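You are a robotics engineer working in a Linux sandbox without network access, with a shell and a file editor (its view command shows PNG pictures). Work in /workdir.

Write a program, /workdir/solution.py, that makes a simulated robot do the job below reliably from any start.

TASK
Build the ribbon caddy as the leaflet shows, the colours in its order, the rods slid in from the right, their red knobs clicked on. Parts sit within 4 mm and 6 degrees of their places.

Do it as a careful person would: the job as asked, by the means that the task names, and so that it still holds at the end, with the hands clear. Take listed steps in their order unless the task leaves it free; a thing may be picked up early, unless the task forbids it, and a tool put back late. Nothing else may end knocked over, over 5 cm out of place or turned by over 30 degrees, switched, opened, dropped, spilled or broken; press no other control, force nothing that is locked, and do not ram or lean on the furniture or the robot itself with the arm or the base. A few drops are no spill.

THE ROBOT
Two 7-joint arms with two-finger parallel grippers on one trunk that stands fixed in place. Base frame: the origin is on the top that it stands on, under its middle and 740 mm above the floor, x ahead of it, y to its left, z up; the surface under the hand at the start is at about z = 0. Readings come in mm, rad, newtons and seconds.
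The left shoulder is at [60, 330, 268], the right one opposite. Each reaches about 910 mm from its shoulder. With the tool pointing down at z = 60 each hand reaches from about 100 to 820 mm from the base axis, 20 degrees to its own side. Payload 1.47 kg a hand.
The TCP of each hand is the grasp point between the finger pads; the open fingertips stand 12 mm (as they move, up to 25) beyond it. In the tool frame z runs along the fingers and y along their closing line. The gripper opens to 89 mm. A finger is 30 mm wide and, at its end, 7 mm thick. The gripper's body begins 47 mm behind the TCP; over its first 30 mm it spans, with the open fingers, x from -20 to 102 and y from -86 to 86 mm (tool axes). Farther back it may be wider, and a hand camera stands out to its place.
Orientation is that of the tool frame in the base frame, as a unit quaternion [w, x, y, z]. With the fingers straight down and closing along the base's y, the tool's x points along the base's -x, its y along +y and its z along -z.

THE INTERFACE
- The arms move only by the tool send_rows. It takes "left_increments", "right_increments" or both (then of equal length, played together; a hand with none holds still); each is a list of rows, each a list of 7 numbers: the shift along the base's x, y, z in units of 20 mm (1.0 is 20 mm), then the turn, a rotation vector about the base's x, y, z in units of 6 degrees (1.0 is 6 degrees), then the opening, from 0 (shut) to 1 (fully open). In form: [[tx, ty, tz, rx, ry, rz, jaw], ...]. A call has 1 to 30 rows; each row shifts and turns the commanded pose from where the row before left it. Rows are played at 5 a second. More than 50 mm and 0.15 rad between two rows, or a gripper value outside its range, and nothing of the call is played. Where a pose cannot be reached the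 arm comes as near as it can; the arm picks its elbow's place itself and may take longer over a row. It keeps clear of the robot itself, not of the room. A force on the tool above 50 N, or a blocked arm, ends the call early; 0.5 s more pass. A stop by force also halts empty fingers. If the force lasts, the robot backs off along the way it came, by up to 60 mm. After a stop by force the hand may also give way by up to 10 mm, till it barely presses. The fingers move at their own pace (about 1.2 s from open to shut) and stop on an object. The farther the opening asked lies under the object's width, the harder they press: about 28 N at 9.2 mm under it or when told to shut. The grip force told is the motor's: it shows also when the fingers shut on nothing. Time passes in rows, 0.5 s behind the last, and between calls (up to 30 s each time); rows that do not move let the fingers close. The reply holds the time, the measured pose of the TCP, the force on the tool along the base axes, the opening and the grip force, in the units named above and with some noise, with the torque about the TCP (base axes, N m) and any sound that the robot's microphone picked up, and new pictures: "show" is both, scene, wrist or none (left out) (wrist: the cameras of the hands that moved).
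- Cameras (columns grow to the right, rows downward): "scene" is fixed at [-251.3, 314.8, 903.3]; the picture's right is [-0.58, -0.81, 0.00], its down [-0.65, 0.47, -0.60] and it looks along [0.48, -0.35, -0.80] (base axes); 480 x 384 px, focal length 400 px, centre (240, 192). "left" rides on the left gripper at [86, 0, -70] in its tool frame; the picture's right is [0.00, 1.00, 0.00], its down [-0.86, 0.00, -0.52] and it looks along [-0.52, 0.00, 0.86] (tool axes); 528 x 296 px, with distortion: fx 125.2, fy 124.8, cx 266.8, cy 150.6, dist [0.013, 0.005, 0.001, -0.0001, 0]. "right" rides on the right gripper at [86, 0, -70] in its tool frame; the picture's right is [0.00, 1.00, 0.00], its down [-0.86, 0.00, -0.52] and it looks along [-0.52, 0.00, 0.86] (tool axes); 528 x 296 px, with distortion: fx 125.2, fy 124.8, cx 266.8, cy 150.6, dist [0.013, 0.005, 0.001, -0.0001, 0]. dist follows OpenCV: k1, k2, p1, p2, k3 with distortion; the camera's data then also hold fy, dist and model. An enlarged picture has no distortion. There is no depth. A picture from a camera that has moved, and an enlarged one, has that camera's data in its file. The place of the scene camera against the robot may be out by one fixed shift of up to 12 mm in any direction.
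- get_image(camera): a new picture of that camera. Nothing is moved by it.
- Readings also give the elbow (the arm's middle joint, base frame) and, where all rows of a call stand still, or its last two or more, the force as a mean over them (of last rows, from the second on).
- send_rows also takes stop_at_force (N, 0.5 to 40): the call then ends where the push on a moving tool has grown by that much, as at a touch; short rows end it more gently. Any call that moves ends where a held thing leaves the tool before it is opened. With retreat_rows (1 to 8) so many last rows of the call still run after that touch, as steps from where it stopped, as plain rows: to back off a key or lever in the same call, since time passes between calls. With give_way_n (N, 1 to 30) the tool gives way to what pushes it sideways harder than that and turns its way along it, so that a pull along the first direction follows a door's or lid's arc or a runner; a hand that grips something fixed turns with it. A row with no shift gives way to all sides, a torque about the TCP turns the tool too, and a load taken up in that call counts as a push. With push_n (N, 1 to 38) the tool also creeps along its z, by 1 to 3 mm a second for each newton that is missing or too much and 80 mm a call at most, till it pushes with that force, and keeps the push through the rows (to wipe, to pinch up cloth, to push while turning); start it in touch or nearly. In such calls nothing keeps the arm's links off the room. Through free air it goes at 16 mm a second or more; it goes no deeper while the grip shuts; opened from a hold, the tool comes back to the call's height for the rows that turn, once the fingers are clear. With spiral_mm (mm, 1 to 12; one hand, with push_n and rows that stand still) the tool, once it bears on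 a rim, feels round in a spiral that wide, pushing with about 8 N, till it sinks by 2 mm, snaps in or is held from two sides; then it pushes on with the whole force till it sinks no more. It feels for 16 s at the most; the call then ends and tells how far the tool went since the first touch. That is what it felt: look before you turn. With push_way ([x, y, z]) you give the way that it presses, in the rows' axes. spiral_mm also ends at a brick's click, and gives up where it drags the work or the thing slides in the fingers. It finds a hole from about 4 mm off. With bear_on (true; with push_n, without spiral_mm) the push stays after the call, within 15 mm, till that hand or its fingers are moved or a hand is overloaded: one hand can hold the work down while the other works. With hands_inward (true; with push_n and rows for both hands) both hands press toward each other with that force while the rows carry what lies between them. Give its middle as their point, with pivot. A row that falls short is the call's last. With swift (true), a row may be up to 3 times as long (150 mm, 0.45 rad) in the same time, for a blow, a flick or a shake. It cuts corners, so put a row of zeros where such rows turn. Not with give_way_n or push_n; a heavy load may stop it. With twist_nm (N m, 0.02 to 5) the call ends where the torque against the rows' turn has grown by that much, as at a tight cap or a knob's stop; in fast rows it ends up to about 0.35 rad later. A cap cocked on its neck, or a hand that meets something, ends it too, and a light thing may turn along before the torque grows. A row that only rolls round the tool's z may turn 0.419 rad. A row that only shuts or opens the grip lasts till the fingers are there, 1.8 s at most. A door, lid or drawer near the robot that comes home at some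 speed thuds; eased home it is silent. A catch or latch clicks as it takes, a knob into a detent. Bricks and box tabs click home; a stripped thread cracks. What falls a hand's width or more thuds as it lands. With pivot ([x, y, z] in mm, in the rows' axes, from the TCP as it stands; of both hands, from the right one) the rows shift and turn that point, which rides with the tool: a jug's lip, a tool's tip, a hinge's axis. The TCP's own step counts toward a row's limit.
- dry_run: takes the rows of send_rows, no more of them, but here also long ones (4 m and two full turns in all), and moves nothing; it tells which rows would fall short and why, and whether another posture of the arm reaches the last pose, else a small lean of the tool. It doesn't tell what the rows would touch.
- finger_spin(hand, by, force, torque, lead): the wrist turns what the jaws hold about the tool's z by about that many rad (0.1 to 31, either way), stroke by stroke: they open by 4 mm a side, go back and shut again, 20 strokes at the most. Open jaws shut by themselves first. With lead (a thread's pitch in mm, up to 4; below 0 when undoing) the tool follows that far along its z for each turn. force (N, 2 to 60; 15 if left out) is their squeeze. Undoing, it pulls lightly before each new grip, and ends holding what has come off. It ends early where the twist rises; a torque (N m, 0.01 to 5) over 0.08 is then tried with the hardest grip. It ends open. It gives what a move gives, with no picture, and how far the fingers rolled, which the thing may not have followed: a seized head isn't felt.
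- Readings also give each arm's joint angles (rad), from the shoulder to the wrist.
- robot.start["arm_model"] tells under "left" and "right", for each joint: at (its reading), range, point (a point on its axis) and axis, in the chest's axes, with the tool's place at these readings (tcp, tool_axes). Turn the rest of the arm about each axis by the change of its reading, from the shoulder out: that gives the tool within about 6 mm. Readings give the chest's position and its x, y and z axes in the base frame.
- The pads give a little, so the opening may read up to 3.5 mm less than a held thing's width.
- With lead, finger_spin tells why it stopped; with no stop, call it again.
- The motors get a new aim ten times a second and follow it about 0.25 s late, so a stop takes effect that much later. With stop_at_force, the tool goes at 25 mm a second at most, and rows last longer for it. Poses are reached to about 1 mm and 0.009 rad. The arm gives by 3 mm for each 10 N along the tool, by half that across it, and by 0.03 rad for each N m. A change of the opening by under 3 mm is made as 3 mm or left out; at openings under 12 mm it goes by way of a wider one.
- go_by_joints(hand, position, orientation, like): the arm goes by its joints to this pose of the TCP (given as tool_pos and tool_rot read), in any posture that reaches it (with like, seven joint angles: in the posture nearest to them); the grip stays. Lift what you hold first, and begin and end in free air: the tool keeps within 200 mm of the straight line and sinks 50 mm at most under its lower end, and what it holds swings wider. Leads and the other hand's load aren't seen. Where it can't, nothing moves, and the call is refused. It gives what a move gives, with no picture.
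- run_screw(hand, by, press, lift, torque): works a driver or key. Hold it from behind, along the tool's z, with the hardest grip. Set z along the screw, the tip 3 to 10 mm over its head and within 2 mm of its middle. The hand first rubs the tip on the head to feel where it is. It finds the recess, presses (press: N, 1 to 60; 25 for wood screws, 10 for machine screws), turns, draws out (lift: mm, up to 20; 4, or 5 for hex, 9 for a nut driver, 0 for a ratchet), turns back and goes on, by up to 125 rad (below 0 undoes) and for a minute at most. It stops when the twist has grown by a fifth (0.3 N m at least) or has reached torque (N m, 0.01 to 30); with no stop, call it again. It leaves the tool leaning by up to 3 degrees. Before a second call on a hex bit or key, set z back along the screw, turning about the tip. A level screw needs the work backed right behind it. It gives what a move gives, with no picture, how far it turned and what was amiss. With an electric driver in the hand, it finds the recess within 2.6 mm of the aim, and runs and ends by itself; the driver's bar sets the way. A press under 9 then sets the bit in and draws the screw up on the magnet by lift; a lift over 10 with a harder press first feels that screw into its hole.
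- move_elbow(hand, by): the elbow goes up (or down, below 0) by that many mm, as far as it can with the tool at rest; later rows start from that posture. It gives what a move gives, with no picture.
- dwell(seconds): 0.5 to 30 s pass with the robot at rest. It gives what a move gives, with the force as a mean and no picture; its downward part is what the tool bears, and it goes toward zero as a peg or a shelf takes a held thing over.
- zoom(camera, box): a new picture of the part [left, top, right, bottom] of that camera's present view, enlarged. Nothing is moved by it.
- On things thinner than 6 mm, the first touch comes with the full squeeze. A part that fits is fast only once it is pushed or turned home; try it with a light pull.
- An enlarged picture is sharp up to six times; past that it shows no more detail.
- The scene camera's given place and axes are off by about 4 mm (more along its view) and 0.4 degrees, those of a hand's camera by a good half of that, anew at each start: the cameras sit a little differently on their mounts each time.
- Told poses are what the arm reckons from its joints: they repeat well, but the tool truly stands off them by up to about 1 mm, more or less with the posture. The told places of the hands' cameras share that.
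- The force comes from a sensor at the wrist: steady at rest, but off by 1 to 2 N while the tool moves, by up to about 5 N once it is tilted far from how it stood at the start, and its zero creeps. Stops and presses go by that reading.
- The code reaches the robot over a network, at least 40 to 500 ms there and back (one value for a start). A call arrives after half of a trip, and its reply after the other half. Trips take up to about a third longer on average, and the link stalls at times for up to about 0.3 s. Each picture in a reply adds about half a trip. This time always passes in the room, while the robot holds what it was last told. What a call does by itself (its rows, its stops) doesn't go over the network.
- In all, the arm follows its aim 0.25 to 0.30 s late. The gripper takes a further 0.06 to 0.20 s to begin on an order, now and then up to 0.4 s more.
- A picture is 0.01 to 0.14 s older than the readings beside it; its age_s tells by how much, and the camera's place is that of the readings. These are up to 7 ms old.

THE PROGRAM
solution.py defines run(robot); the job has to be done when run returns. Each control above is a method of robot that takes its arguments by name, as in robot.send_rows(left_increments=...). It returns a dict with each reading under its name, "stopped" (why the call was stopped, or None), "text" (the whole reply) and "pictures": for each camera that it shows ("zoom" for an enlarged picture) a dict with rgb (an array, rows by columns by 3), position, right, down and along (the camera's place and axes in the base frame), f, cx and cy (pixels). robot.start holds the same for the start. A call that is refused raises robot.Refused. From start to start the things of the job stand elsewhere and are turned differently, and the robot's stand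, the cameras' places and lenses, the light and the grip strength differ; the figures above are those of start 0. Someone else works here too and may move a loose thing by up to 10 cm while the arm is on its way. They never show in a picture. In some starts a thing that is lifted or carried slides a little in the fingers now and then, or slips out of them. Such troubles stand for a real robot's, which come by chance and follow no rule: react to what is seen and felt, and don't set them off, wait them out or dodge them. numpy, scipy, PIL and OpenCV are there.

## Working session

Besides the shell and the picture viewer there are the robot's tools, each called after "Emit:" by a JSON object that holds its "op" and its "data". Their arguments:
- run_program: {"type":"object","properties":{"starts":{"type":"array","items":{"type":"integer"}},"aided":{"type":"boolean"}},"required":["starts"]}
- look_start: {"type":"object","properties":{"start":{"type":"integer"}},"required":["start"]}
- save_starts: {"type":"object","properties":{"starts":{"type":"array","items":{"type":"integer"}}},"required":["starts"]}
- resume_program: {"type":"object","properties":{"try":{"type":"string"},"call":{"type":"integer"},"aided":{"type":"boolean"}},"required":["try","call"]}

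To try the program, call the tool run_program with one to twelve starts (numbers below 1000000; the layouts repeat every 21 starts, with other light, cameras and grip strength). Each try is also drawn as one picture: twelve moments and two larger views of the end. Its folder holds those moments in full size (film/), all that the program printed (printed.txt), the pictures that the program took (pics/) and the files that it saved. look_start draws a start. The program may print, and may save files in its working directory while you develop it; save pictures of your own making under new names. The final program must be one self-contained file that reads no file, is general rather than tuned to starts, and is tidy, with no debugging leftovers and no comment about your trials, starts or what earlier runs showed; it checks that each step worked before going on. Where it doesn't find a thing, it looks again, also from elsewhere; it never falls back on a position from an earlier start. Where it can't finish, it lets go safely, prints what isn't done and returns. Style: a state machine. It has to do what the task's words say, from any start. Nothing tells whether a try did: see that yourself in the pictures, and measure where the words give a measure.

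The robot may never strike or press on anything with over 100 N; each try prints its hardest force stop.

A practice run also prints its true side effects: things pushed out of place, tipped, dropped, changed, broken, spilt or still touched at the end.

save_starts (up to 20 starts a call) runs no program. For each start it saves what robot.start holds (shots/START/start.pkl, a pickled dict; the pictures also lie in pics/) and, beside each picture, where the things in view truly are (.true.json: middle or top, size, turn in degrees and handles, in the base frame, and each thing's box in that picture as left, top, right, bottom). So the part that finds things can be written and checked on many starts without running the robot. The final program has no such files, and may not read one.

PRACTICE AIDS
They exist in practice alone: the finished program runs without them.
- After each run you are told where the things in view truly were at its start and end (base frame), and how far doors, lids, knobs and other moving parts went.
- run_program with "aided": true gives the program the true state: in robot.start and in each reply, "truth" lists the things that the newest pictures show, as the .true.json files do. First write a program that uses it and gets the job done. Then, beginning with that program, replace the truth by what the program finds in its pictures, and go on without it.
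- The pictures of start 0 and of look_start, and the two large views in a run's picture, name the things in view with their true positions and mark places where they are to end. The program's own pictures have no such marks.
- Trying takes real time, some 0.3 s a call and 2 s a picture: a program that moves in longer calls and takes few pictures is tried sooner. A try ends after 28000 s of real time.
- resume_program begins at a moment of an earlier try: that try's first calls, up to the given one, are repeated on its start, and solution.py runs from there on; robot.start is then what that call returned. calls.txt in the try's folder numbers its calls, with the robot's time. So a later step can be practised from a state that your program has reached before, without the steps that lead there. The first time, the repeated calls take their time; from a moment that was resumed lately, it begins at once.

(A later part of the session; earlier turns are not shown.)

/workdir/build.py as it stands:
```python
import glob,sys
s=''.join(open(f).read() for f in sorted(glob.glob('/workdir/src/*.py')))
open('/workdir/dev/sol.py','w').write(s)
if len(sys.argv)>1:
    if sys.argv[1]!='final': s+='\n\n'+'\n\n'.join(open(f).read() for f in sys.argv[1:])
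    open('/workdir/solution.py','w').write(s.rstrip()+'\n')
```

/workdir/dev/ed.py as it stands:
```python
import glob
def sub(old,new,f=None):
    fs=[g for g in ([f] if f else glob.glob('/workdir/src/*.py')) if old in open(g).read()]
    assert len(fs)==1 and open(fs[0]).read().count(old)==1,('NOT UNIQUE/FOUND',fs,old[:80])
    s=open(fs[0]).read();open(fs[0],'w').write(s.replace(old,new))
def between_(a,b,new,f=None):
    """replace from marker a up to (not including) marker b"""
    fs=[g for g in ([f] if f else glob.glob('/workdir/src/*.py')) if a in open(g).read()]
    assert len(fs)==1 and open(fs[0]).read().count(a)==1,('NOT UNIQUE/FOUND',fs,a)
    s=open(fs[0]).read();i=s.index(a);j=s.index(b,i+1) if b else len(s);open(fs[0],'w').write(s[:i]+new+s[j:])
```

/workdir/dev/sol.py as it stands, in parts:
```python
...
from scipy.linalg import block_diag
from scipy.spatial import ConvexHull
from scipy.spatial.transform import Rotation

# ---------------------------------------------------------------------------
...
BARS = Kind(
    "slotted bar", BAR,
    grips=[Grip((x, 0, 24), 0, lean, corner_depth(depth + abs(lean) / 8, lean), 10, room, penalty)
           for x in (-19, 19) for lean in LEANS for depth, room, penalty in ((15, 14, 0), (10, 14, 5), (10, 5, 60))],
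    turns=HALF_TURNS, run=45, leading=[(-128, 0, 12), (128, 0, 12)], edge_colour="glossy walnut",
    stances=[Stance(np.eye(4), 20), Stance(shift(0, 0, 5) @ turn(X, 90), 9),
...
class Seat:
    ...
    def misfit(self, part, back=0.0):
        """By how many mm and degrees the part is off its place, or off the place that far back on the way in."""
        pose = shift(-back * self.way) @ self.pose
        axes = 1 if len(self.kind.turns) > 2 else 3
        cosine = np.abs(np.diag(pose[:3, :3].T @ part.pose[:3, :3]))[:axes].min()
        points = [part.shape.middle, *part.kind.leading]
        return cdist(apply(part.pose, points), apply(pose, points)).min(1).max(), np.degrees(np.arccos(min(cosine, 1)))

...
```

```bash
cd /workdir && for d in runs/037_* runs/03[0-5]_*; do grep -A4 "PUSH_ROD" $d/log.txt | grep "measure base" | sed 's/.*part/part/; s/ d .*//' ; done 2>/dev/null | head -40
```

```text
part 1.00 fill 0.99 [ 1.02  0.07 -0.34  0.01  0.16  0.01] rel [114.66  39.44  52.06]
part 1.00 fill 1.00 [ 0.52 -1.03  0.91 -0.01 -0.4  -0.43] rel [115.24 -39.49  53.01]
part 1.00 fill 0.99 [ 0.25  0.76  0.91 -0.   -0.4   0.29] rel [115.38  39.3   53.  ]
part 0.95 fill 1.00 [ 0.62  0.21  0.74  0.01 -0.35  0.03] rel [115.72 -39.33  52.6 ]
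part 1.00 fill 0.92 [ 0.2   0.19  0.25  0.01 -0.1   0.08] rel [115.34  39.45  53.18]
part 1.00 fill 0.97 [ 0.47  0.05  0.52 -0.01 -0.22  0.  ] rel [115.73 -38.84  53.26]
part 1.00 fill 0.94 [ 0.37  0.22  0.62 -0.   -0.26  0.07] rel [114.96  39.25  52.81]
part 1.00 fill 1.00 [ 0.01 -0.13  1.64 -0.01 -0.72 -0.07] rel [115.99 -39.03  53.42]
part 1.00 fill 0.96 [ 0.25  0.14  0.9  -0.01 -0.4   0.07] rel [115.66  39.52  53.23]
part 0.89 fill 0.97 [ 1.02  0.22  0.44 -0.05 -0.21  0.06] rel [115.3  -39.16  52.38]
part 1.00 fill 0.97 [ 0.27 -0.31  0.93 -0.   -0.41 -0.14] rel [115.56  39.32  52.65]
part 0.97 fill 0.96 [ 0.34  0.12  1.1  -0.03 -0.5   0.01] rel [115.87 -39.14  52.86]
part 1.00 fill 0.96 [ 0.06  0.2   1.16  0.02 -0.5   0.07] rel [115.54  39.07  53.39]
part 0.95 fill 0.99 [ 0.76  0.82  0.31  0.03 -0.14  0.26] rel [114.76 -38.99  52.23]
part 1.00 fill 1.00 [ 0.1  -0.35  1.05 -0.02 -0.45 -0.14] rel [115.29  39.08  53.06]
part 1.00 fill 1.00 [-0.   -0.58  1.44 -0.01 -0.63 -0.24] rel [115.56 -39.46  53.55]
part 1.00 fill 0.95 [ 0.31  0.45  0.71  0.01 -0.3   0.19] rel [115.16  39.12  52.87]
part 0.98 fill 0.98 [ 0.59  0.28  0.63  0.02 -0.28  0.1 ] rel [115.01 -39.22  52.26]
part 1.00 fill 0.96 [-0.06  0.61  1.33 -0.02 -0.58  0.25] rel [116.4   39.46  53.86]
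part 0.94 fill 0.93 [ 0.39 -0.3   1.06 -0.06 -0.49 -0.1 ] rel [115.87 -39.35  53.19]
part 1.00 fill 0.99 [ 0.31  0.6   0.77  0.02 -0.33  0.22] rel [115.1   39.23  52.75]
part 1.00 fill 0.99 [ 1.    0.37  0.9   0.05 -0.37  0.01] rel [116.13 -39.55  53.63]
part 1.00 fill 0.97 [ 0.82 -0.62  0.28 -0.02 -0.12 -0.26] rel [116.05  38.92  52.47]
part 1.00 fill 0.98 [ 0.37 -0.25  0.88  0.   -0.38 -0.1 ] rel [115.72 -38.81  52.69]
part 1.00 fill 0.99 [-0.02  0.74  1.32  0.01 -0.58  0.29] rel [115.55  39.52  53.45]
part 1.00 fill 1.00 [ 0.21  0.37  0.99 -0.01 -0.42  0.14] rel [115.18 -39.22  52.87]
part 1.00 fill 0.96 [ 0.6   0.19  0.3   0.01 -0.13  0.07] rel [115.1   39.51  52.74]
part 1.00 fill 0.99 [ 0.25  0.2   1.23  0.01 -0.54  0.07] rel [115.76 -39.02  53.46]
part 1.00 fill 0.99 [ 0.41 -0.5   0.4  -0.02 -0.16 -0.22] rel [114.92  39.34  52.5 ]
part 1.00 fill 0.99 [ 0.38 -0.23  0.78 -0.01 -0.33 -0.1 ] rel [114.92 -39.3   52.79]
part 1.00 fill 0.96 [-0.01 -1.28  2.2  -0.02 -0.96 -0.52] rel [116.43  39.11  53.26]
part 0.96 fill 0.99 [ 0.49 -1.34  1.98 -0.05 -0.88 -0.58] rel [117.53 -39.57  53.16]
part 1.00 fill 0.97 [-0.01  0.05  1.31  0.02 -0.58  0.01] rel [115.59  39.43  52.78]
part 0.98 fill 0.96 [ 0.25  1.11  1.85  0.03 -0.84  0.35] rel [116.84 -39.53  53.35]
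part 1.00 fill 0.94 [ 0.49  0.27  0.54  0.02 -0.22  0.11] rel [114.92  38.83  52.38]
part 0.98 fill 0.99 [ 1.15  0.5  -0.05  0.06  0.02  0.12] rel [114.56 -39.08  52.  ]
```

```bash
cd /workdir && cat > /tmp/e5.py <<'EOF'
exec(open('/workdir/dev/ed.py').read())
sub("points = [part.shape.middle, *part.kind.leading]","points = BARS.leading if self.kind is BARS else [part.shape.middle]")
sub("from scipy.spatial import ConvexHull\n","from scipy.spatial import ConvexHull\nfrom scipy.spatial.distance import cdist\n")
EOF
python3 /tmp/e5.py; python3 build.py; echo "dict(more=2,resume='042_start33/s0840_CHOOSE.pkl 037_start53/s1157_FIND_PARTS.pkl 037_start26/s0820_CHOOSE.pkl')" > dev/cfg.txt && python3 build.py dev/trace.py
```

```text
(no output)
```

Emit:
{"op": "resume_program", "data": {"try": "037_start53", "call": 1157, "aided": true}}

```text
start 53: the program ran to its end; ended at 2136 s after 31 calls; force stops 0; side effects: none; picture: runs/043_start53/film.png
truly, at the start (base frame, mm): caddy base middle [228.0, 65.0, 20.0], turned -88.0 degrees; end panel middle [236.0, -161.0, 40.0], turned 2.0 degrees; slotted bar middle [423.0, 388.0, 12.0], turned 96.0 degrees; end panel middle [238.0, -209.0, 40.0], turned 2.0 degrees; slotted bar middle [480.0, 372.0, 12.0], turned -95.0 degrees; satin ribbon reel middle [320.0, 370.0, 31.0], turned 180.0 degrees; satin ribbon reel middle [238.0, 329.0, 31.0], turned -178.0 degrees; satin ribbon reel middle [320.0, 282.0, 31.0], turned 180.0 degrees; satin ribbon reel middle [234.0, 417.0, 31.0], turned -178.0 degrees; satin ribbon reel middle [320.0, 458.0, 31.0], turned 180.0 degrees; satin ribbon reel middle [239.0, 285.0, 31.0], turned -178.0 degrees; satin ribbon reel middle [320.0, 326.0, 31.0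], turned 180.0 degrees; satin ribbon reel middle [236.0, 373.0, 31.0], turned -178.0 degrees; satin ribbon reel middle [320.0, 414.0, 31.0], turned 180.0 degrees; satin ribbon reel middle [241.0, 241.0, 31.0], turned -178.0 degrees; reel rod middle [365.0, -89.0, 17.0], turned -178.0 degrees
truly, at the end (base frame, mm): caddy base middle [218.0, 11.0, 20.0], turned -86.0 degrees; end panel middle [212.0, 120.0, 46.0], turned 4.0 degrees; slotted bar middle [298.0, 16.0, 40.0], turned 94.0 degrees; end panel middle [225.0, -98.0, 46.0], turned 4.0 degrees; slotted bar middle [139.0, 6.0, 40.0], turned -87.0 degrees; satin ribbon reel middle [174.0, 85.0, 51.0], turned 4.0 degrees; satin ribbon reel middle [177.0, 47.0, 51.0], turned 4.0 degrees; satin ribbon reel middle [179.0, 9.0, 51.0], turned -176.0 degrees; satin ribbon reel middle [181.0, -28.0, 51.0], turned 4.0 degrees; satin ribbon reel middle [184.0, -68.0, 51.0], turned -176.0 degrees; satin ribbon reel middle [252.0, 90.0, 51.0], turned -176.0 degrees; satin ribbon reel middle [254.0, 52.0, 51.0], turned -176.0 degrees; satin ribbon reel middle [257.0, 14.0, 51.0], turned -176.0 degrees; satin ribbon reel middle [259.0, -25.0, 51.0], turned -176.0 degrees; satin ribbon reel middle [262.0, -63.0, 51.0], turned -176.0 degrees; reel rod middle [257.0, 10.0, 52.0], turned 4.0 degrees
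The ribbon caddy is built.
```

```bash
cd /workdir; cut -c1-220 runs/043_start53/log.txt | head -50
```

```text
[1157 0s] FIND_PARTS
   find slotted bar 14 0.34 [ 312. -158.   12.] s2 | 0.28 [-69. 551.  12.] s0
   find slotted bar 2 0.12 [-61.  92.  12.] s2
   find slotted bar 4 0.03 [ 114. -195.   12.] s0
   cpu 13
[1172 2097s] CHOOSE
[1172 2097s] REVIEW
   measure base 0.88 [ 0.17  0.59  0.27 -0.02  0.04  0.03] part 0.97 fill 1.00 [ 0.31  0.83 -0.1  -0.1   0.24  0.07] rel [  0.08 -79.77  27.6 ] lean [-0.3 -0.5] d [1, 2]
   truth slotted bar [-0.37  0.26  0.03] -87.0 0
[1179 2113s] CHOOSE
[1179 2113s] INSPECT
   measure base 0.94 [-0.88 -0.87 -0.12  0.   -0.02  0.13] part 0.84 fill 0.95 [-1.15 -0.32  0.07  0.    0.07  0.09] rel [108.74   0.3   12.15] lean [-0.5] d [3, 4]
   measure base 0.90 [-0.06  0.14  0.03 -0.   -0.02  0.01] part 0.87 fill 0.91 [-0.59  0.38 -0.08  0.09 -0.05 -0.02] rel [-109.53    0.26   11.92] lean [-0.1] d [5, 6]
   measure base 0.91 [-0.08  0.   -0.01  0.   -0.01 -0.  ] part 0.88 fill 0.98 [-0.65 -0.09  1.02 -0.05 -0.19  0.22] rel [-76.57  38.91  52.04] lean [ 0.  -0.4] d [7, 8]
   measure base 0.90 [ 0.    0.   -0.02  0.    0.    0.  ] part 0.87 fill 0.98 [-1.13 -0.36  1.13 -0.02  0.46 -0.25] rel [-39.13  38.64  52.15] lean [-0.  -0.4] d [9, 10]
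   measure base 0.91 [ 0.01 -0.05 -0.   -0.    0.    0.  ] part 0.95 fill 0.99 [-0.71 -0.32  1.07 -0.01 -0.55 -0.02] rel [-0.72 38.73 52.08] lean [-0.  -0.4] d [11, 12]
   measure base 0.91 [-0.01  0.06 -0.03  0.    0.   -0.  ] part 0.91 fill 0.97 [ 0.8  -0.18  1.05  0.03  0.03 -0.2 ] rel [38.8  38.77 52.08] lean [-0.  -0.4] d [13, 14]
   measure base 0.91 [ 0.01  0.01  0.04  0.   -0.   -0.  ] part 0.88 fill 0.93 [ 0.99  0.36  0.24  0.    0.21 -0.54] rel [76.98 39.36 51.19] lean [-0.  -0.4] d [15, 16]
   measure base 0.91 [-0.    0.01  0.01  0.   -0.    0.  ] part 0.80 fill 0.93 [-0.56 -0.61  0.75  0.13 -0.06 -0.34] rel [-76.56 -39.62  51.74] lean [-0.  -0.4] d [17, 18]
   measure base 0.91 [-0.01  0.01 -0.02  0.    0.   -0.  ] part 0.96 fill 0.95 [-0.55 -0.15  1.18  0.13  0.26 -0.05] rel [-38.53 -39.16  52.2 ] lean [ 0.  -0.4] d [19, 20]
   measure base 0.91 [-0.   -0.01 -0.01 -0.    0.   -0.  ] part 0.95 fill 0.99 [-0.18 -0.14  1.17  0.06 -0.04  0.3 ] rel [ -0.17 -39.14  52.18] lean [ 0.  -0.4] d [21, 22]
   measure base 0.91 [ 0.    0.05 -0.01  0.    0.   -0.  ] part 0.78 fill 0.94 [-0.78 -0.39  1.1  -0.03 -0.34  0.35] rel [ 37.22 -39.44  52.11] lean [ 0.  -0.4] d [23, 24]
   measure base 0.91 [-0.   -0.05 -0.   -0.   -0.   -0.  ] part 0.88 fill 0.96 [ 0.72 -0.47  0.77  0.07  0.06  0.14] rel [ 76.73 -39.42  51.77] lean [ 0.  -0.4] d [25, 26]
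   measure base 0.91 [ 0.01 -0.03 -0.02 -0.    0.01  0.  ] part 0.68 fill 0.70 [ 0.57 -0.55  3.83 -0.04 -1.67 -0.26] rel [115.56  38.48  56.36] lean [-0.  -0.4] d [27, 28]
   measure base 0.91 [ 0.01  0.06  0.05  0.   -0.01 -0.  ] part 0.64 fill 0.62 [-0.33  0.2   1.01  0.   -0.42 -0.02] rel [114.66 -38.86  53.44] lean [-0.  -0.4] d [29, 30]
   measure base 0.91 [ 0.03  0.02  0.05  0.   -0.    0.  ] part 0.96 fill 0.85 [-1.54 -0.05  0.06 -0.06 -0.48 -0.22] rel [-116.57  -39.06   52.52] lean [-0.  -0.4] d [31, 32]
   measure base 0.90 [-0.02  0.02 -0.02  0.    0.   -0.  ] part 0.93 fill 0.85 [-0.43  0.22  0.55  0.01 -0.47 -0.35] rel [-115.41   39.19   53.07] lean [-0.  -0.4] d [33, 34]
   measure base 0.86 [ 0.1  -0.08  0.08  0.    0.01  0.  ] part 0.95 fill 0.83 [-0.87  0.34 -0.44 -0.02 -0.56 -0.2 ] rel [-0.97 80.41 27.48] lean [-0.1 -0.4] d [35, 36]
   measure base 0.91 [-0.02 -0.05  0.01 -0.01 -0.01  0.01] part 0.96 fill 0.73 [-0.9   0.1   0.33 -0.03  0.08 -0.13] rel [ -0.89 -79.85  28.31] lean [-0.1 -0.3] d [37, 38]
   cpu 7
[1185 2122s] FINISH
END 1188 2135.7 missing []
```

```bash
cd /workdir && echo "dict()" > dev/cfg.txt && python3 build.py dev/trace.py && du -sh runs && df -h /workdir | tail -1
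```

```text
20G	runs
/dev/vda        252G   26G   57G  31% /
```

Emit:
{"op": "run_program", "data": {"starts": [63,68,69,74,75,77,64,65], "aided": true}}

```text
start 63: the program ran to its end; ended at 1447 s after 842 calls; force stops 0; side effects: none; picture: runs/044_start63/film.png
truly, at the start (base frame, mm): caddy base middle [270.0, -113.0, 20.0], turned -90.0 degrees; end panel middle [278.0, -393.0, 40.0], turned -28.0 degrees; slotted bar middle [420.0, 160.0, 12.0], turned -90.0 degrees; end panel middle [255.0, -435.0, 40.0], turned -28.0 degrees; slotted bar middle [455.0, -25.0, 12.0], turned 89.0 degrees; satin ribbon reel middle [317.0, 146.0, 31.0], turned 152.0 degrees; satin ribbon reel middle [118.0, 88.0, 31.0], turned -174.0 degrees; satin ribbon reel middle [275.0, 69.0, 31.0], turned 152.0 degrees; satin ribbon reel middle [108.0, 175.0, 31.0], turned -174.0 degrees; satin ribbon reel middle [359.0, 223.0, 31.0], turned 152.0 degrees; satin ribbon reel middle [123.0, 44.0, 31.0], turned -174.0 degrees; satin ribbon reel middle [296.0, 107.0, 31.0], turned 152.0 degrees; satin ribbon reel middle [113.0, 131.0, 31.0], turned -174.0 degrees; satin ribbon reel middle [338.0, 185.0, 31.0], turned 152.0 degrees; satin ribbon reel middle [128.0, 0.0, 31.0], turned -174.0 degrees; reel rod middle [402.0, -438.0, 17.0], turned -177.0 degrees
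truly, at the end (base frame, mm): caddy base middle [314.0, -139.0, 20.0], turned -90.0 degrees; end panel middle [313.0, -30.0, 46.0], turned 1.0 degrees; slotted bar middle [234.0, -140.0, 40.0], turned -90.0 degrees; end panel middle [315.0, -248.0, 46.0], turned 1.0 degrees; slotted bar middle [394.0, -138.0, 40.0], turned 90.0 degrees; satin ribbon reel middle [274.0, -63.0, 51.0], turned 0.0 degrees; satin ribbon reel middle [275.0, -100.0, 51.0], turned 0.0 degrees; satin ribbon reel middle [275.0, -138.0, 51.0], turned -180.0 degrees; satin ribbon reel middle [275.0, -178.0, 51.0], turned 179.0 degrees; satin ribbon reel middle [275.0, -216.0, 51.0], turned 0.0 degrees; satin ribbon reel middle [353.0, -63.0, 51.0], turned 0.0 degrees; satin ribbon reel middle [353.0, -100.0, 51.0], turned 0.0 degrees; satin ribbon reel middle [353.0, -140.0, 51.0], turned -180.0 degrees; satin ribbon reel middle [353.0, -178.0, 51.0], turned 0.0 degrees; satin ribbon reel middle [353.0, -216.0, 51.0], turned 0.0 degrees; reel rod middle [353.0, -142.0, 52.0], turned -180.0 degrees
APPROACH: the knob is not where it had been seen
The ribbon caddy is built.

start 68: the program ran to its end; ended at 1720 s after 849 calls; force stops 0; side effects: none; picture: runs/044_start68/film.png
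truly, at the start (base frame, mm): caddy base middle [251.0, 76.0, 20.0], turned 109.0 degrees; end panel middle [215.0, -158.0, 40.0], turned 10.0 degrees; slotted bar middle [441.0, 339.0, 12.0], turned -91.0 degrees; end panel middle [223.0, -205.0, 40.0], turned 10.0 degrees; slotted bar middle [470.0, 360.0, 12.0], turned -90.0 degrees; satin ribbon reel middle [341.0, 406.0, 31.0], turned -175.0 degrees; satin ribbon reel middle [207.0, 363.0, 31.0], turned -174.0 degrees; satin ribbon reel middle [349.0, 318.0, 31.0], turned -175.0 degrees; satin ribbon reel middle [198.0, 450.0, 31.0], turned -174.0 degrees; satin ribbon reel middle [333.0, 493.0, 31.0], turned -175.0 degrees; satin ribbon reel middle [211.0, 319.0, 31.0], turned -174.0 degrees; satin ribbon reel middle [345.0, 362.0, 31.0], turned -175.0 degrees; satin ribbon reel middle [202.0, 406.0, 31.0], turned -174.0 degrees; satin ribbon reel middle [337.0, 449.0, 31.0], turned -175.0 degrees; satin ribbon reel middle [216.0, 275.0, 31.0], turned -174.0 degrees; reel rod middle [464.0, -187.0, 17.0], turned -167.0 degrees
truly, at the end (base frame, mm): caddy base middle [294.0, 49.0, 20.0], turned -90.0 degrees; end panel middle [295.0, 158.0, 46.0], turned 0.0 degrees; slotted bar middle [374.0, 48.0, 40.0], turned 90.0 degrees; end panel middle [294.0, -60.0, 46.0], turned 180.0 degrees; slotted bar middle [214.0, 49.0, 40.0], turned -90.0 degrees; satin ribbon reel middle [256.0, 125.0, 51.0], turned 0.0 degrees; satin ribbon reel middle [256.0, 88.0, 51.0], turned 180.0 degrees; satin ribbon reel middle [255.0, 51.0, 51.0], turned 180.0 degrees; satin ribbon reel middle [255.0, 11.0, 51.0], turned 0.0 degrees; satin ribbon reel middle [255.0, -27.0, 51.0], turned 0.0 degrees; satin ribbon reel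 middle [334.0, 124.0, 51.0], turned 0.0 degrees; satin ribbon reel middle [334.0, 87.0, 51.0], turned 180.0 degrees; satin ribbon reel middle [333.0, 50.0, 51.0], turned 0.0 degrees; satin ribbon reel middle [333.0, 10.0, 51.0], turned 180.0 degrees; satin ribbon reel middle [333.0, -28.0, 51.0], turned 0.0 degrees; reel rod middle [333.0, 46.0, 52.0], turned 180.0 degrees
LOWER: the slotted bar stopped 4 mm short
LOWER: the slotted bar stopped 5 mm short
LOWER: the slotted bar stopped 5 mm short
REVIEW: there is no free way for the left arm
REVIEW: there is no free way for the left arm
APPROACH: there is no free way for the left arm
REVIEW: there is no free way for the left arm
The ribbon caddy is built.

start 69: the program ran to its end; ended at 1741 s after 897 calls; force stops 0; side effects: none; picture: runs/044_start69/film.png
truly, at the start (base frame, mm): caddy base middle [173.0, -55.0, 20.0], turned -93.0 degrees; end panel middle [288.0, -284.0, 40.0], turned -19.0 degrees; slotted bar middle [372.0, -11.0, 12.0], turned -90.0 degrees; end panel middle [272.0, -330.0, 40.0], turned -19.0 degrees; slotted bar middle [280.0, 441.0, 12.0], turned 170.0 degrees; satin ribbon reel middle [339.0, 245.0, 31.0], turned 179.0 degrees; satin ribbon reel middle [202.0, 238.0, 31.0], turned 160.0 degrees; satin ribbon reel middle [338.0, 157.0, 31.0], turned 179.0 degrees; satin ribbon reel middle [232.0, 321.0, 31.0], turned 160.0 degrees; satin ribbon reel middle [340.0, 333.0, 31.0], turned 179.0 degrees; satin ribbon reel middle [186.0, 197.0, 31.0], turned 160.0 degrees; satin ribbon reel middle [339.0, 201.0, 31.0], turned 179.0 degrees; satin ribbon reel middle [217.0, 279.0, 31.0], turned 160.0 degrees; satin ribbon reel middle [340.0, 289.0, 31.0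], turned 179.0 degrees; satin ribbon reel middle [171.0, 155.0, 31.0], turned 160.0 degrees; reel rod middle [415.0, -248.0, 17.0], turned -178.0 degrees
truly, at the end (base frame, mm): caddy base middle [222.0, -55.0, 20.0], turned -82.0 degrees; end panel middle [206.0, 53.0, 46.0], turned 9.0 degrees; slotted bar middle [302.0, -44.0, 40.0], turned -81.0 degrees; end panel middle [239.0, -163.0, 46.0], turned 9.0 degrees; slotted bar middle [143.0, -67.0, 40.0], turned -82.0 degrees; satin ribbon reel middle [172.0, 14.0, 51.0], turned 8.0 degrees; satin ribbon reel middle [178.0, -22.0, 51.0], turned 8.0 degrees; satin ribbon reel middle [184.0, -60.0, 51.0], turned -172.0 degrees; satin ribbon reel middle [189.0, -99.0, 51.0], turned 8.0 degrees; satin ribbon reel middle [195.0, -137.0, 51.0], turned 8.0 degrees; satin ribbon reel middle [250.0, 25.0, 51.0], turned 8.0 degrees; satin ribbon reel middle [255.0, -11.0, 51.0], turned -172.0 degrees; satin ribbon reel middle [261.0, -49.0, 51.0], turned 5.0 degrees; satin ribbon reel middle [267.0, -88.0, 51.0], turned -172.0 degrees; satin ribbon reel middle [272.0, -125.0, 51.0], turned 8.0 degrees; reel rod middle [262.0, -52.0, 52.0], turned -171.0 degrees
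APPROACH: the base is not where it had been seen
LOWER: the end panel stopped 3 mm short
ALIGN: the orange reel has slid in the fingers
LOWER: the slotted bar stopped 9 mm short
The back bar no longer seems to sit well.
The ribbon caddy is built.

start 74: the program ran to its end; ended at 1590 s after 825 calls; force stops 0; side effects: none; picture: runs/044_start74/film.png
truly, at the start (base frame, mm): caddy base middle [228.0, 65.0, 20.0], turned -88.0 degrees; end panel middle [236.0, -161.0, 40.0], turned 2.0 degrees; slotted bar middle [423.0, 388.0, 12.0], turned 96.0 degrees; end panel middle [238.0, -209.0, 40.0], turned 2.0 degrees; slotted bar middle [480.0, 372.0, 12.0], turned -95.0 degrees; satin ribbon reel middle [320.0, 370.0, 31.0], turned -180.0 degrees; satin ribbon reel middle [237.0, 329.0, 31.0], turned -178.0 degrees; satin ribbon reel middle [320.0, 282.0, 31.0], turned -180.0 degrees; satin ribbon reel middle [234.0, 417.0, 31.0], turned -178.0 degrees; satin ribbon reel middle [320.0, 458.0, 31.0], turned -180.0 degrees; satin ribbon reel middle [239.0, 285.0, 31.0], turned -178.0 degrees; satin ribbon reel middle [320.0, 326.0, 31.0], turned -180.0 degrees; satin ribbon reel middle [236.0, 373.0, 31.0], turned -178.0 degrees; satin ribbon reel middle [320.0, 414.0, 31.0], turned -180.0 degrees; satin ribbon reel middle [241.0, 241.0, 31.0], turned -178.0 degrees; reel rod middle [365.0, -88.0, 17.0], turned -178.0 degrees
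truly, at the end (base frame, mm): caddy base middle [223.0, 11.0, 20.0], turned -90.0 degrees; end panel middle [223.0, 119.0, 46.0], turned 0.0 degrees; slotted bar middle [303.0, 10.0, 40.0], turned 90.0 degrees; end panel middle [222.0, -99.0, 46.0], turned 0.0 degrees; slotted bar middle [143.0, 11.0, 40.0], turned 90.0 degrees; satin ribbon reel middle [185.0, 87.0, 51.0], turned 180.0 degrees; satin ribbon reel middle [184.0, 50.0, 51.0], turned 0.0 degrees; satin ribbon reel middle [184.0, 11.0, 51.0], turned -171.0 degrees; satin ribbon reel middle [184.0, -28.0, 51.0], turned 0.0 degrees; satin ribbon reel middle [184.0, -66.0, 51.0], turned 0.0 degrees; satin ribbon reel middle [263.0, 87.0, 51.0], turned 180.0 degrees; satin ribbon reel middle [263.0, 49.0, 51.0], turned 180.0 degrees; satin ribbon reel middle [262.0, 11.0, 51.0], turned 0.0 degrees; satin ribbon reel middle [262.0, -28.0, 51.0], turned 180.0 degrees; satin ribbon reel middle [262.0, -67.0, 51.0], turned 0.0 degrees; reel rod middle [262.0, 7.0, 52.0], turned 0.0 degrees
ALIGN: the rod has slid in the fingers
LOWER: the slotted bar stopped 4 mm short
LOWER: the slotted bar stopped 4 mm short
The back bar no longer seems to sit well.
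The ribbon caddy is built.

start 75: the program ran to its end; ended at 1444 s after 785 calls; force stops 0; side effects: none; picture: runs/044_start75/film.png
truly, at the start (base frame, mm): caddy base middle [234.0, -26.0, 20.0], turned 130.0 degrees; end panel middle [283.0, -237.0, 40.0], turned 7.0 degrees; slotted bar middle [425.0, 255.0, 12.0], turned -85.0 degrees; end panel middle [288.0, -285.0, 40.0], turned 7.0 degrees; slotted bar middle [483.0, 256.0, 12.0], turned -95.0 degrees; satin ribbon reel middle [333.0, 313.0, 31.0], turned -172.0 degrees; satin ribbon reel middle [209.0, 273.0, 31.0], turned 160.0 degrees; satin ribbon reel middle [346.0, 226.0, 31.0], turned -172.0 degrees; satin ribbon reel middle [239.0, 355.0, 31.0], turned 160.0 degrees; satin ribbon reel middle [321.0, 400.0, 31.0], turned -172.0 degrees; satin ribbon reel middle [194.0, 231.0, 31.0], turned 160.0 degrees; satin ribbon reel middle [340.0, 269.0, 31.0], turned -172.0 degrees; satin ribbon reel middle [224.0, 314.0, 31.0], turned 160.0 degrees; satin ribbon reel middle [327.0, 357.0, 31.0], turned -172.0 degrees; satin ribbon reel middle [179.0, 190.0, 31.0], turned 160.0 degrees; reel rod middle [426.0, -270.0, 17.0], turned -180.0 degrees
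truly, at the end (base frame, mm): caddy base middle [285.0, -10.0, 20.0], turned -90.0 degrees; end panel middle [285.0, 99.0, 46.0], turned 0.0 degrees; slotted bar middle [365.0, -10.0, 40.0], turned -90.0 degrees; end panel middle [285.0, -119.0, 46.0], turned 0.0 degrees; slotted bar middle [205.0, -9.0, 40.0], turned -90.0 degrees; satin ribbon reel middle [246.0, 66.0, 51.0], turned 0.0 degrees; satin ribbon reel middle [246.0, 30.0, 51.0], turned 0.0 degrees; satin ribbon reel middle [246.0, -9.0, 51.0], turned 180.0 degrees; satin ribbon reel middle [246.0, -48.0, 51.0], turned 2.0 degrees; satin ribbon reel middle [246.0, -86.0, 51.0], turned 0.0 degrees; satin ribbon reel middle [324.0, 66.0, 51.0], turned 0.0 degrees; satin ribbon reel middle [324.0, 29.0, 51.0], turned 0.0 degrees; satin ribbon reel middle [324.0, -9.0, 51.0], turned 0.0 degrees; satin ribbon reel middle [324.0, -48.0, 51.0], turned 180.0 degrees; satin ribbon reel middle [324.0, -87.0, 51.0], turned 0.0 degrees; reel rod middle [324.0, -13.0, 52.0], turned -180.0 degrees
REVIEW: there is no free way for the left arm
REVIEW: there is no free way for the left arm
The ribbon caddy is built.

start 77: the program ran to its end; ended at 1368 s after 778 calls; force stops 0; side effects: none; picture: runs/044_start77/film.png
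truly, at the start (base frame, mm): caddy base middle [254.0, -39.0, 20.0], turned -1.0 degrees; end panel middle [249.0, -221.0, 40.0], turned -37.0 degrees; slotted bar middle [397.0, 349.0, 12.0], turned 93.0 degrees; end panel middle [220.0, -260.0, 40.0], turned -37.0 degrees; slotted bar middle [497.0, 333.0, 12.0], turned -88.0 degrees; satin ribbon reel middle [287.0, 211.0, 31.0], turned 177.0 degrees; satin ribbon reel middle [203.0, 258.0, 31.0], turned 176.0 degrees; satin ribbon reel middle [282.0, 123.0, 31.0], turned 177.0 degrees; satin ribbon reel middle [208.0, 346.0, 31.0], turned 176.0 degrees; satin ribbon reel middle [293.0, 299.0, 31.0], turned 177.0 degrees; satin ribbon reel middle [200.0, 214.0, 31.0], turned 176.0 degrees; satin ribbon reel middle [285.0, 167.0, 31.0], turned 177.0 degrees; satin ribbon reel middle [205.0, 302.0, 31.0], turned 176.0 degrees; satin ribbon reel middle [290.0, 255.0, 31.0], turned 177.0 degrees; satin ribbon reel middle [197.0, 170.0, 31.0], turned 176.0 degrees; reel rod middle [393.0, -333.0, 17.0], turned -165.0 degrees
truly, at the end (base frame, mm): caddy base middle [349.0, -44.0, 20.0], turned -75.0 degrees; end panel middle [320.0, 62.0, 46.0], turned 15.0 degrees; slotted bar middle [272.0, -65.0, 40.0], turned 105.0 degrees; end panel middle [377.0, -149.0, 46.0], turned -165.0 degrees; slotted bar middle [426.0, -22.0, 40.0], turned -75.0 degrees; satin ribbon reel middle [292.0, 19.0, 51.0], turned 15.0 degrees; satin ribbon reel middle [301.0, -17.0, 51.0], turned 15.0 degrees; satin ribbon reel middle [312.0, -53.0, 51.0], turned -165.0 degrees; satin ribbon reel middle [322.0, -91.0, 51.0], turned -165.0 degrees; satin ribbon reel middle [331.0, -127.0, 51.0], turned 15.0 degrees; satin ribbon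 reel middle [367.0, 39.0, 51.0], turned 15.0 degrees; satin ribbon reel middle [377.0, 4.0, 51.0], turned 16.0 degrees; satin ribbon reel middle [387.0, -33.0, 51.0], turned 16.0 degrees; satin ribbon reel middle [397.0, -71.0, 51.0], turned 15.0 degrees; satin ribbon reel middle [407.0, -108.0, 51.0], turned 15.0 degrees; reel rod middle [312.0, -57.0, 52.0], turned -165.0 degrees
LOWER: the slotted bar stopped 8 mm short
The ribbon caddy is built.

start 64: the program ran to its end; ended at 1546 s after 889 calls; force stops 0; side effects: none; picture: runs/044_start64/film.png
truly, at the start (base frame, mm): caddy base middle [213.0, 31.0, 20.0], turned -2.0 degrees; end panel middle [192.0, -198.0, 40.0], turned 28.0 degrees; slotted bar middle [386.0, 345.0, 12.0], turned 78.0 degrees; end panel middle [215.0, -240.0, 40.0], turned 28.0 degrees; slotted bar middle [465.0, 261.0, 12.0], turned 80.0 degrees; satin ribbon reel middle [303.0, 312.0, 31.0], turned 177.0 degrees; satin ribbon reel middle [169.0, 259.0, 31.0], turned 174.0 degrees; satin ribbon reel middle [298.0, 224.0, 31.0], turned 177.0 degrees; satin ribbon reel middle [178.0, 347.0, 31.0], turned 174.0 degrees; satin ribbon reel middle [308.0, 400.0, 31.0], turned 177.0 degrees; satin ribbon reel middle [164.0, 215.0, 31.0], turned 174.0 degrees; satin ribbon reel middle [301.0, 268.0, 31.0], turned 177.0 degrees; satin ribbon reel middle [174.0, 303.0, 31.0], turned 174.0 degrees; satin ribbon reel middle [305.0, 356.0, 31.0], turned 177.0 degrees; satin ribbon reel middle [160.0, 172.0, 31.0], turned 174.0 degrees; reel rod middle [392.0, -334.0, 17.0], turned 175.0 degrees
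truly, at the end (base frame, mm): caddy base middle [316.0, 18.0, 20.0], turned -90.0 degrees; end panel middle [316.0, 127.0, 46.0], turned 180.0 degrees; slotted bar middle [235.0, 19.0, 40.0], turned 90.0 degrees; end panel middle [315.0, -91.0, 46.0], turned 0.0 degrees; slotted bar middle [395.0, 18.0, 40.0], turned 90.0 degrees; satin ribbon reel middle [277.0, 94.0, 51.0], turned 0.0 degrees; satin ribbon reel middle [277.0, 57.0, 51.0], turned 180.0 degrees; satin ribbon reel middle [277.0, 19.0, 51.0], turned 180.0 degrees; satin ribbon reel middle [276.0, -19.0, 51.0], turned 0.0 degrees; satin ribbon reel middle [276.0, -59.0, 51.0], turned 0.0 degrees; satin ribbon reel middle [355.0, 94.0, 51.0], turned 0.0 degrees; satin ribbon reel middle [355.0, 57.0, 51.0], turned 180.0 degrees; satin ribbon reel middle [355.0, 17.0, 51.0], turned 0.0 degrees; satin ribbon reel middle [355.0, -21.0, 51.0], turned 180.0 degrees; satin ribbon reel middle [354.0, -57.0, 51.0], turned 0.0 degrees; reel rod middle [354.0, 15.0, 52.0], turned 0.0 degrees
APPROACH: the base is not where it had been seen
ALIGN: the blue reel has slid in the fingers
ALIGN: the blue reel has slid in the fingers
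LOWER: the slotted bar stopped 5 mm short
LOWER: the slotted bar stopped 5 mm short
The ribbon caddy is built.

start 65: the program ran to its end; ended at 1872 s after 1194 calls; force stops 0; side effects: none; picture: runs/044_start65/film.png
truly, at the start (base frame, mm): caddy base middle [226.0, 125.0, 20.0], turned -173.0 degrees; end panel middle [273.0, -38.0, 40.0], turned 15.0 degrees; slotted bar middle [502.0, 552.0, 12.0], turned -87.0 degrees; end panel middle [285.0, -84.0, 40.0], turned 15.0 degrees; slotted bar middle [383.0, 462.0, 12.0], turned -87.0 degrees; satin ribbon reel middle [309.0, 492.0, 31.0], turned -177.0 degrees; satin ribbon reel middle [194.0, 470.0, 31.0], turned -177.0 degrees; satin ribbon reel middle [313.0, 405.0, 31.0], turned -177.0 degrees; satin ribbon reel middle [190.0, 558.0, 31.0], turned -177.0 degrees; satin ribbon reel middle [305.0, 580.0, 31.0], turned -177.0 degrees; satin ribbon reel middle [196.0, 426.0, 31.0], turned -177.0 degrees; satin ribbon reel middle [311.0, 449.0, 31.0], turned -177.0 degrees; satin ribbon reel middle [192.0, 514.0, 31.0], turned -177.0 degrees; satin ribbon reel middle [307.0, 536.0, 31.0], turned -177.0 degrees; satin ribbon reel middle [198.0, 382.0, 31.0], turned -177.0 degrees; reel rod middle [413.0, -68.0, 17.0], turned -177.0 degrees
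truly, at the end (base frame, mm): caddy base middle [263.0, 173.0, 20.0], turned -90.0 degrees; end panel middle [263.0, 282.0, 46.0], turned 0.0 degrees; slotted bar middle [343.0, 173.0, 40.0], turned -90.0 degrees; end panel middle [262.0, 64.0, 46.0], turned 0.0 degrees; slotted bar middle [381.0, 462.0, 12.0], turned -88.0 degrees; satin ribbon reel middle [224.0, 248.0, 51.0], turned 180.0 degrees; satin ribbon reel middle [224.0, 212.0, 51.0], turned 180.0 degrees; satin ribbon reel middle [224.0, 173.0, 51.0], turned 0.0 degrees; satin ribbon reel middle [224.0, 134.0, 51.0], turned 0.0 degrees; satin ribbon reel middle [224.0, 98.0, 51.0], turned 180.0 degrees; satin ribbon reel middle [302.0, 249.0, 51.0], turned 0.0 degrees; satin ribbon reel middle [302.0, 212.0, 51.0], turned -2.0 degrees; satin ribbon reel middle [302.0, 172.0, 51.0], turned 0.0 degrees; satin ribbon reel middle [302.0, 135.0, 51.0], turned 180.0 degrees; satin ribbon reel middle [302.0, 97.0, 51.0], turned 0.0 degrees; reel rod middle [302.0, 169.0, 52.0], turned 180.0 degrees
GRASP: the base slipped out of the fingers
GRASP: the slotted bar slipped out of the fingers
CHOOSE: the front bar cannot be gripped as it lies
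CHOOSE: the front bar cannot be gripped as it lies
CHOOSE: the front bar cannot be gripped as it lies
CHOOSE: the front bar cannot be gripped as it lies
CHOOSE: the front bar cannot be gripped as it lies
CHOOSE: the front bar cannot be gripped as it lies
CHOOSE: the front bar cannot be gripped as it lies
CHOOSE: the front bar cannot be gripped as it lies
CHOOSE: the front bar cannot be gripped as it lies
Not done: front bar.
```

```bash
cd /workdir; ls runs/044_start65 | grep -v "^[ds][0-9]"; grep -n -A16 "slotted bar slipped" runs/044_start65/log.txt | cut -c1-220; grep -B12 "slotted bar slipped" runs/044_start65/log.txt | cut -c1-220
```

```text
calls.txt
film
film.png
layout.pkl
log.txt
pics
printed.txt
solution.py
915:  !! GRASP the slotted bar slipped out of the fingers
916-[733 1277s] RECOVER
917-[733 1277s] SURVEY
918-   TEXT 734 go_by_joints  ['head pan, tilt: [0.41, 1.145]']
919-   TEXT 735 dwell  ['head pan, tilt: [0.41, 1.145]']
920-   TEXT 737 go_by_joints  ['head pan, tilt: [0.41, 1.145]']
921-   TEXT 738 dwell  ['head pan, tilt: [0.41, 1.145]']
922-   TEXT 740 go_by_joints  ['head pan, tilt: [0.41, 1.145]']
923-   TEXT 741 dwell  ['head pan, tilt: [0.41, 1.145]']
924-   TEXT 743 go_by_joints  ['head pan, tilt: [0.41, 1.145]']
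925-   TEXT 744 dwell  ['head pan, tilt: [0.41, 1.145]']
926-   TEXT 746 go_by_joints  ['head pan, tilt: [0.41, 1.145]']
927-   TEXT 747 go_by_joints  ['head pan, tilt: [0.41, 1.145]']
928-   TEXT 748 go_by_joints  ['head pan, tilt: [0.41, 1.145]']
929-   TEXT 749 go_by_joints  ['head pan, tilt: [0.41, 1.145]']
930-   TEXT 750 dwell  ['head pan, tilt: [0.41, 1.145]']
931-   TEXT 752 go_by_joints  ['head pan, tilt: [0.41, 1.145]']
   TEXT 724 go_by_joints  ['head pan, tilt: [0.41, 1.145]']
   TEXT 725 send_rows  ['head pan, tilt: [0.41, 1.145]']
   confirm slotted bar 1.00 fill 0.89 [ 0.09  0.01  0.14  0.    0.   -0.04] d 146
   TEXT 727 send_rows  ['head pan, tilt: [0.41, 1.145]']
   confirm slotted bar 0.98 fill 0.79 [ 0.14 -0.16  0.04  0.    0.    0.01] d 147
[728 1268s] GRASP
   TEXT 729 send_rows  ['head pan, tilt: [0.41, 1.145]']
   feel left 8 N short 0.4 off [ 0.39  0.08 -0.45 -0.08 -0.24 -0.39] F [-0.2  1.  -0.3] w 23.9
   confirm slotted bar 1.00 fill 0.66 [-0.14  0.02 -0.02 -0.    0.    0.04] d 148
   TEXT 731 send_rows  ['head pan, tilt: [0.41, 1.145]']
   TEXT 732 send_rows  ['head pan, tilt: [0.41, 1.145]']
   TEXT 733 send_rows stopped in row 7 (left hand): the held thing left the tool; the commanded pose is now the measured one ['head pan, tilt: [0.41, 1.145]']
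  !! GRASP the slotted bar slipped out of the fingers
```

```bash
cd /workdir && awk '/PLAN slotted bar/{p=1} /INSPECT/{p=0} p' runs/044_start68/log.txt | grep -v "confirm slotted\|REFUSED" | cut -c1-200
```

```text
  PLAN slotted bar [442. 338.  12.] -> back bar [374.  48.  29.] left grip 28 slant 15/15 [ 0.13  0.12  0.    2.53 -0.49  0.58 -1.04] [ 0.85  0.28  0.    2.16 -0.22  0.91 -0.57]
[652 1244s] APPROACH
[657 1256s] GRASP
   feel left 8 N short 1.9 off [ 0.15  0.02 -1.96  0.19  0.22 -0.08] F [0.8 0.2 1.2] w 24.1
[662 1267s] CARRY
[663 1269s] ALIGN
   confirm base 0.88 fill 0.72 [-0.47 -1.92 -0.01 -0.    0.    0.09] d 146
   feel left 6 N short -0.1 off [ 1.4   1.38 -0.35  0.17 -0.03 -0.31] F [0.5 0.2 0.5] w 10.1
   slide search cpu 4 [-1.17 -0.49 -0.37  0.08 -0.01  0.36]
   measure base 0.91 [-0.09  1.48  0.31 -0.12 -0.14 -0.14] part 0.91 fill 0.56 [-0.02  0.1   0.98  0.06 -0.03 -0.05] rel [ 0.92 78.58 73.47] lean [ 0.  -0.2] d [147, 148]
   cpu 6
[671 1284s] LOWER
   feel left 5 N short 14.8 off [ -4.1   -1.4  -14.23   0.     0.     0.  ] F [1.1 0.3 0.9] w 10.1
   feel left 5 N short 13.2 off [ -2.7   -0.71 -12.94   0.     0.     0.  ] F [1.3 0.3 1.1] w 10.1
   feel left 5 N short 12.6 off [ -3.32  -0.4  -12.16   0.14  -0.    -0.18] F [3.  0.6 2.5] w 10.1
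   TEXT 679 send_rows stopped in row 10 (left hand): it sank and bears again, or is held from two sides; the commanded pose is now the measured one ['the left tool went since the first touch: [3.6, -1
   feel left 5 N short 8.3 off [-2.22  0.43 -8.    0.    0.    0.  ] F [0.3 0.1 1.8] w 10.1
  !! LOWER the slotted bar stopped 4 mm short
[681 1320s] RECOVER
[682 1322s] CHOOSE
[682 1322s] CARRY
[683 1324s] ALIGN
   confirm base 0.92 fill 0.69 [ 0.07 -0.71 -0.18  0.    0.    0.01] d 149
   feel left 6 N short 0.3 off [-0.08  0.02 -0.3   0.04  0.27  0.13] F [0.7 0.1 0.8] w 10.1
   slide search cpu 3 [ 0.33 -0.32 -0.79  0.06  0.23  0.01]
   measure base 0.91 [-0.46  1.12 -0.19 -0.04  0.04  0.04] part 0.91 fill 0.60 [-0.42  0.09  0.59  0.03 -0.03 -0.05] rel [ 0.51 79.36 73.42] lean [-0.4 -0.1] d [150, 151]
[688 1329s] LOWER
   feel left 5 N short 12.5 off [ -2.49  -1.01 -12.32   0.     0.     0.  ] F [2.7 0.8 1.8] w 10.1
   feel left 5 N short 12.4 off [ -3.12   0.1  -12.04   0.     0.     0.  ] F [3.2 1.2 2.3] w 10.1
   TEXT 695 send_rows  ['the left tool went since the first touch: [2.5, 1.1, -2.7]']
   feel left 5 N short 8.8 off [-2.14  0.01 -8.57  0.01 -0.01  0.08] F [0.6 0.9 2.2] w 10.1
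  !! LOWER the slotted bar stopped 5 mm short
[697 1363s] RECOVER
[698 1366s] CHOOSE
[698 1366s] CARRY
[699 1367s] ALIGN
   confirm base 0.87 fill 0.72 [ 0.14 -1.63  0.01  0.   -0.    0.07] d 152
   feel left 6 N short 0.3 off [-0.15 -0.07 -0.25  0.    0.11  0.12] F [ 0.5 -0.2  0.5] w 10.1
   slide search cpu 3 [ 1.3  -0.25 -0.2   0.08 -1.31  0.06]
   measure base 0.92 [-0.06  1.33  0.29  0.02 -0.06 -0.15] part 0.90 fill 0.59 [-0.04  0.18  0.87  0.07 -0.05 -0.09] rel [ 1.11 80.37 73.57] lean [-0.2 -0.5] d [153, 154]
[704 1372s] LOWER
   feel left 5 N short 15.5 off [ -3.85  -0.22 -15.     0.     0.     0.  ] F [1.3 0.5 0.8] w 10.1
   feel left 5 N short 13.6 off [ -4.37  -0.72 -12.88   0.     0.     0.  ] F [ 1.9 -0.2  1.3] w 10.1
   feel left 5 N short 12.8 off [ -2.71  -0.52 -12.52   0.06  -0.08  -0.17] F [ 3.1 -0.2  2.4] w 10.1
   TEXT 712 send_rows  ['the left tool went since the first touch: [4.2, 0.6, -3.8]']
   feel left 5 N short 8.6 off [-2.26 -0.18 -8.34  0.    0.    0.  ] F [0.2 0.3 2. ] w 10.1
  !! LOWER the slotted bar stopped 5 mm short
[714 1408s] RECOVER
[715 1411s] CHOOSE
[715 1411s] CARRY
   cpu 7
[724 1434s] SET_DOWN
   feel left 5 N short 12.1 off [ -4.25  -0.37 -11.41  -0.01  -0.75   0.  ] F [0.6 0.  0. ] w 10.1
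[729 1445s] CHOOSE
  PLAN slotted bar [150.  78.  12.] -> back bar [374.  49.  29.] left grip 21 slant 0/0 [ 1.25 -0.16  0.    2.9  -0.    0.4  -0.32] [ 0.76  0.17  0.    2.37  0.    0.6  -0.81]
[729 1445s] APPROACH
[736 1456s] GRASP
   feel left 8 N short 0.6 off [ 0.65 -0.2  -0.63  0.16 -0.16  0.05] F [ 0.7 -0.4  0.2] w 24.1
[741 1467s] CARRY
[742 1469s] ALIGN
   confirm base 0.87 fill 0.73 [ 0.07 -1.17 -0.19  0.    0.    0.28] d 159
   feel left 6 N short -0.3 off [-0.16 -0.5   0.32 -0.25  0.3   0.29] F [0.8 0.2 0.3] w 10.1
   measure base 0.93 [-0.07  1.17 -0.09 -0.01  0.03 -0.04] part 0.89 fill 0.74 [ 0.06  0.05  0.76 -0.03 -0.01 -0.05] rel [ 0.03 80.05 73.57] lean [-0.4 -0.2] d [160, 161]
[749 1480s] LOWER
   feel left 5 N short 4.1 off [ 0.47  0.38 -4.1  -0.16 -0.32 -0.08] F [ 0.3 -0.2  1. ] w 10.1
[756 1494s] REVIEW
   measure base 0.88 [-0.05  0.07 -0.48 -0.01  0.04 -0.04] part 0.76 fill 0.69 [ 0.25 -0.21 -0.68 -0.22 -0.08 -0.11] rel [ 0.22 79.71 27.82] lean [-0.1 -0.2] d [162, 163]
   truth slotted bar [ 0.62 -0.49 -0.21] 90.0 0
[764 1505s] CHOOSE
  PLAN slotted bar [471. 359.  12.] -> front bar [213.  49.  28.] left grip 22 slant 0/0 [-0.02  0.17  0.    2.47 -0.    0.5  -1.59] [ 1.1  -0.12  0.    2.72  0.    0.55 -0.48]
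[764 1505s] APPROACH
[769 1514s] GRASP
   feel left 8 N short 0.3 off [-0.84 -1.34 -0.28  0.08 -0.24  0.02] F [ 0.6 -0.1  0.4] w 24.1
[774 1524s] CARRY
[777 1530s] ALIGN
   confirm base 0.88 fill 0.55 [ 0.37  0.05  0.08 -0.    0.   -0.02] d 167
   feel left 6 N short 0.1 off [-0.38 -1.33 -0.19 -0.31 -0.04 -0.1 ] F [0.8 0.  0.1] w 10.1
   slide search cpu 3 [ 0.39  0.4   1.25 -0.2  -0.32  0.2 ]
   measure base 0.95 [-0.57  1.03  0.01  0.03  0.01 -0.03] part 0.84 fill 0.52 [-0.49  0.18 -0.76 -0.09  0.07 -0.06] rel [ -0.24 -79.38  73.64] lean [-0.4  0.1] d [168, 169]
[783 1538s] LOWER
   feel left 5 N short 18.3 off [  0.38   0.1  -18.32   0.     0.     0.  ] F [0.8 0.1 0.1] w 10.1
   feel left 5 N short 10.3 off [ -0.07   0.04 -10.32   0.     0.     0.  ] F [ 0.7 -0.1  0. ] w 10.1
   feel left 5 N short 4.2 off [ 0.27 -0.02 -4.22 -0.08  0.24 -0.  ] F [ 0.6 -0.2  1.2] w 10.1
[792 1558s] REVIEW
  !! REVIEW there is no free way for the left arm
   cpu 14
   truth slotted bar [ 0.56 -0.27 -0.32] -90.0 0
[795 1561s] RECOVER
[795 1561s] CHOOSE
[795 1561s] REVIEW
  !! REVIEW there is no free way for the left arm
   cpu 14
   truth slotted bar [ 0.56 -0.27 -0.32] -90.0 0
[798 1580s] RECOVER
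[798 1580s] CHOOSE
  PLAN slotted bar [214.  49.  40.] -> front bar [214.  49.  28.] right grip 23 slant 0/0 [ 1.2   0.14  0.    2.4  -0.    0.61 -0.37] [ 1.2   0.14  0.    2.4  -0.    0.61 -0.37]
[798 1580s] APPROACH
  !! APPROACH there is no free way for the left arm
   cpu 15
[798 1580s] RECOVER
[798 1580s] CHOOSE
[798 1580s] REVIEW
  !! REVIEW there is no free way for the left arm
   cpu 13
   truth slotted bar [ 0.56 -0.27 -0.32] -90.0 0
[801 1612s] RECOVER
[801 1612s] CHOOSE
  PLAN slotted bar [214.  49.  40.] -> front bar [214.  49.  28.] left grip 23 slant 0/0 [ 1.09 -0.12  0.    2.72  0.    0.55 -0.48] [ 1.09 -0.12  0.    2.72  0.    0.55 -0.48]
[801 1612s] APPROACH
[806 1631s] GRASP
   feel left 8 N short 1.1 off [ 0.2   0.82 -1.08  0.32  0.29  0.08] F [-1.8 -0.1  1.7] w 14.3
[811 1641s] CARRY
[812 1642s] ALIGN
   confirm base 0.86 fill 0.53 [ 0.72 -0.41  0.27  0.    0.    0.16] d 173
   feel left 6 N short 0.6 off [-0.62  0.03 -0.57  0.16  0.32 -0.07] F [ 0.8  0.  -0.2] w 10.1
   slide search cpu 4 [ 0.58  0.16  1.21 -0.16 -0.22  0.1 ]
   measure base 0.94 [-0.72  0.64 -0.33 -0.01  0.02 -0.07] part 0.83 fill 0.52 [-0.56  0.06 -1.04 -0.09  0.05 -0.01] rel [ -0.53 -79.97  73.67] lean [-0.2  0.1] d [174, 175]
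   cpu 6
[818 1650s] LOWER
   feel left 5 N short 4.2 off [ 0.51  0.57 -4.2   0.    0.    0.  ] F [0.9 0.2 0.8] w 10.1
[825 1668s] REVIEW
   measure base 0.84 [ 0.1  -0.12  0.34 -0.01 -0.04  0.06] part 0.91 fill 0.70 [ 0.12  0.03 -0.14  0.29 -0.18 -0.1 ] rel [ -0.06 -79.86  27.51] lean [-0.4  0.5] d [176, 177]
   cpu 12
   truth slotted bar [ 0.78  0.42 -0.87] -90.0 0
[834 1689s] CHOOSE
```

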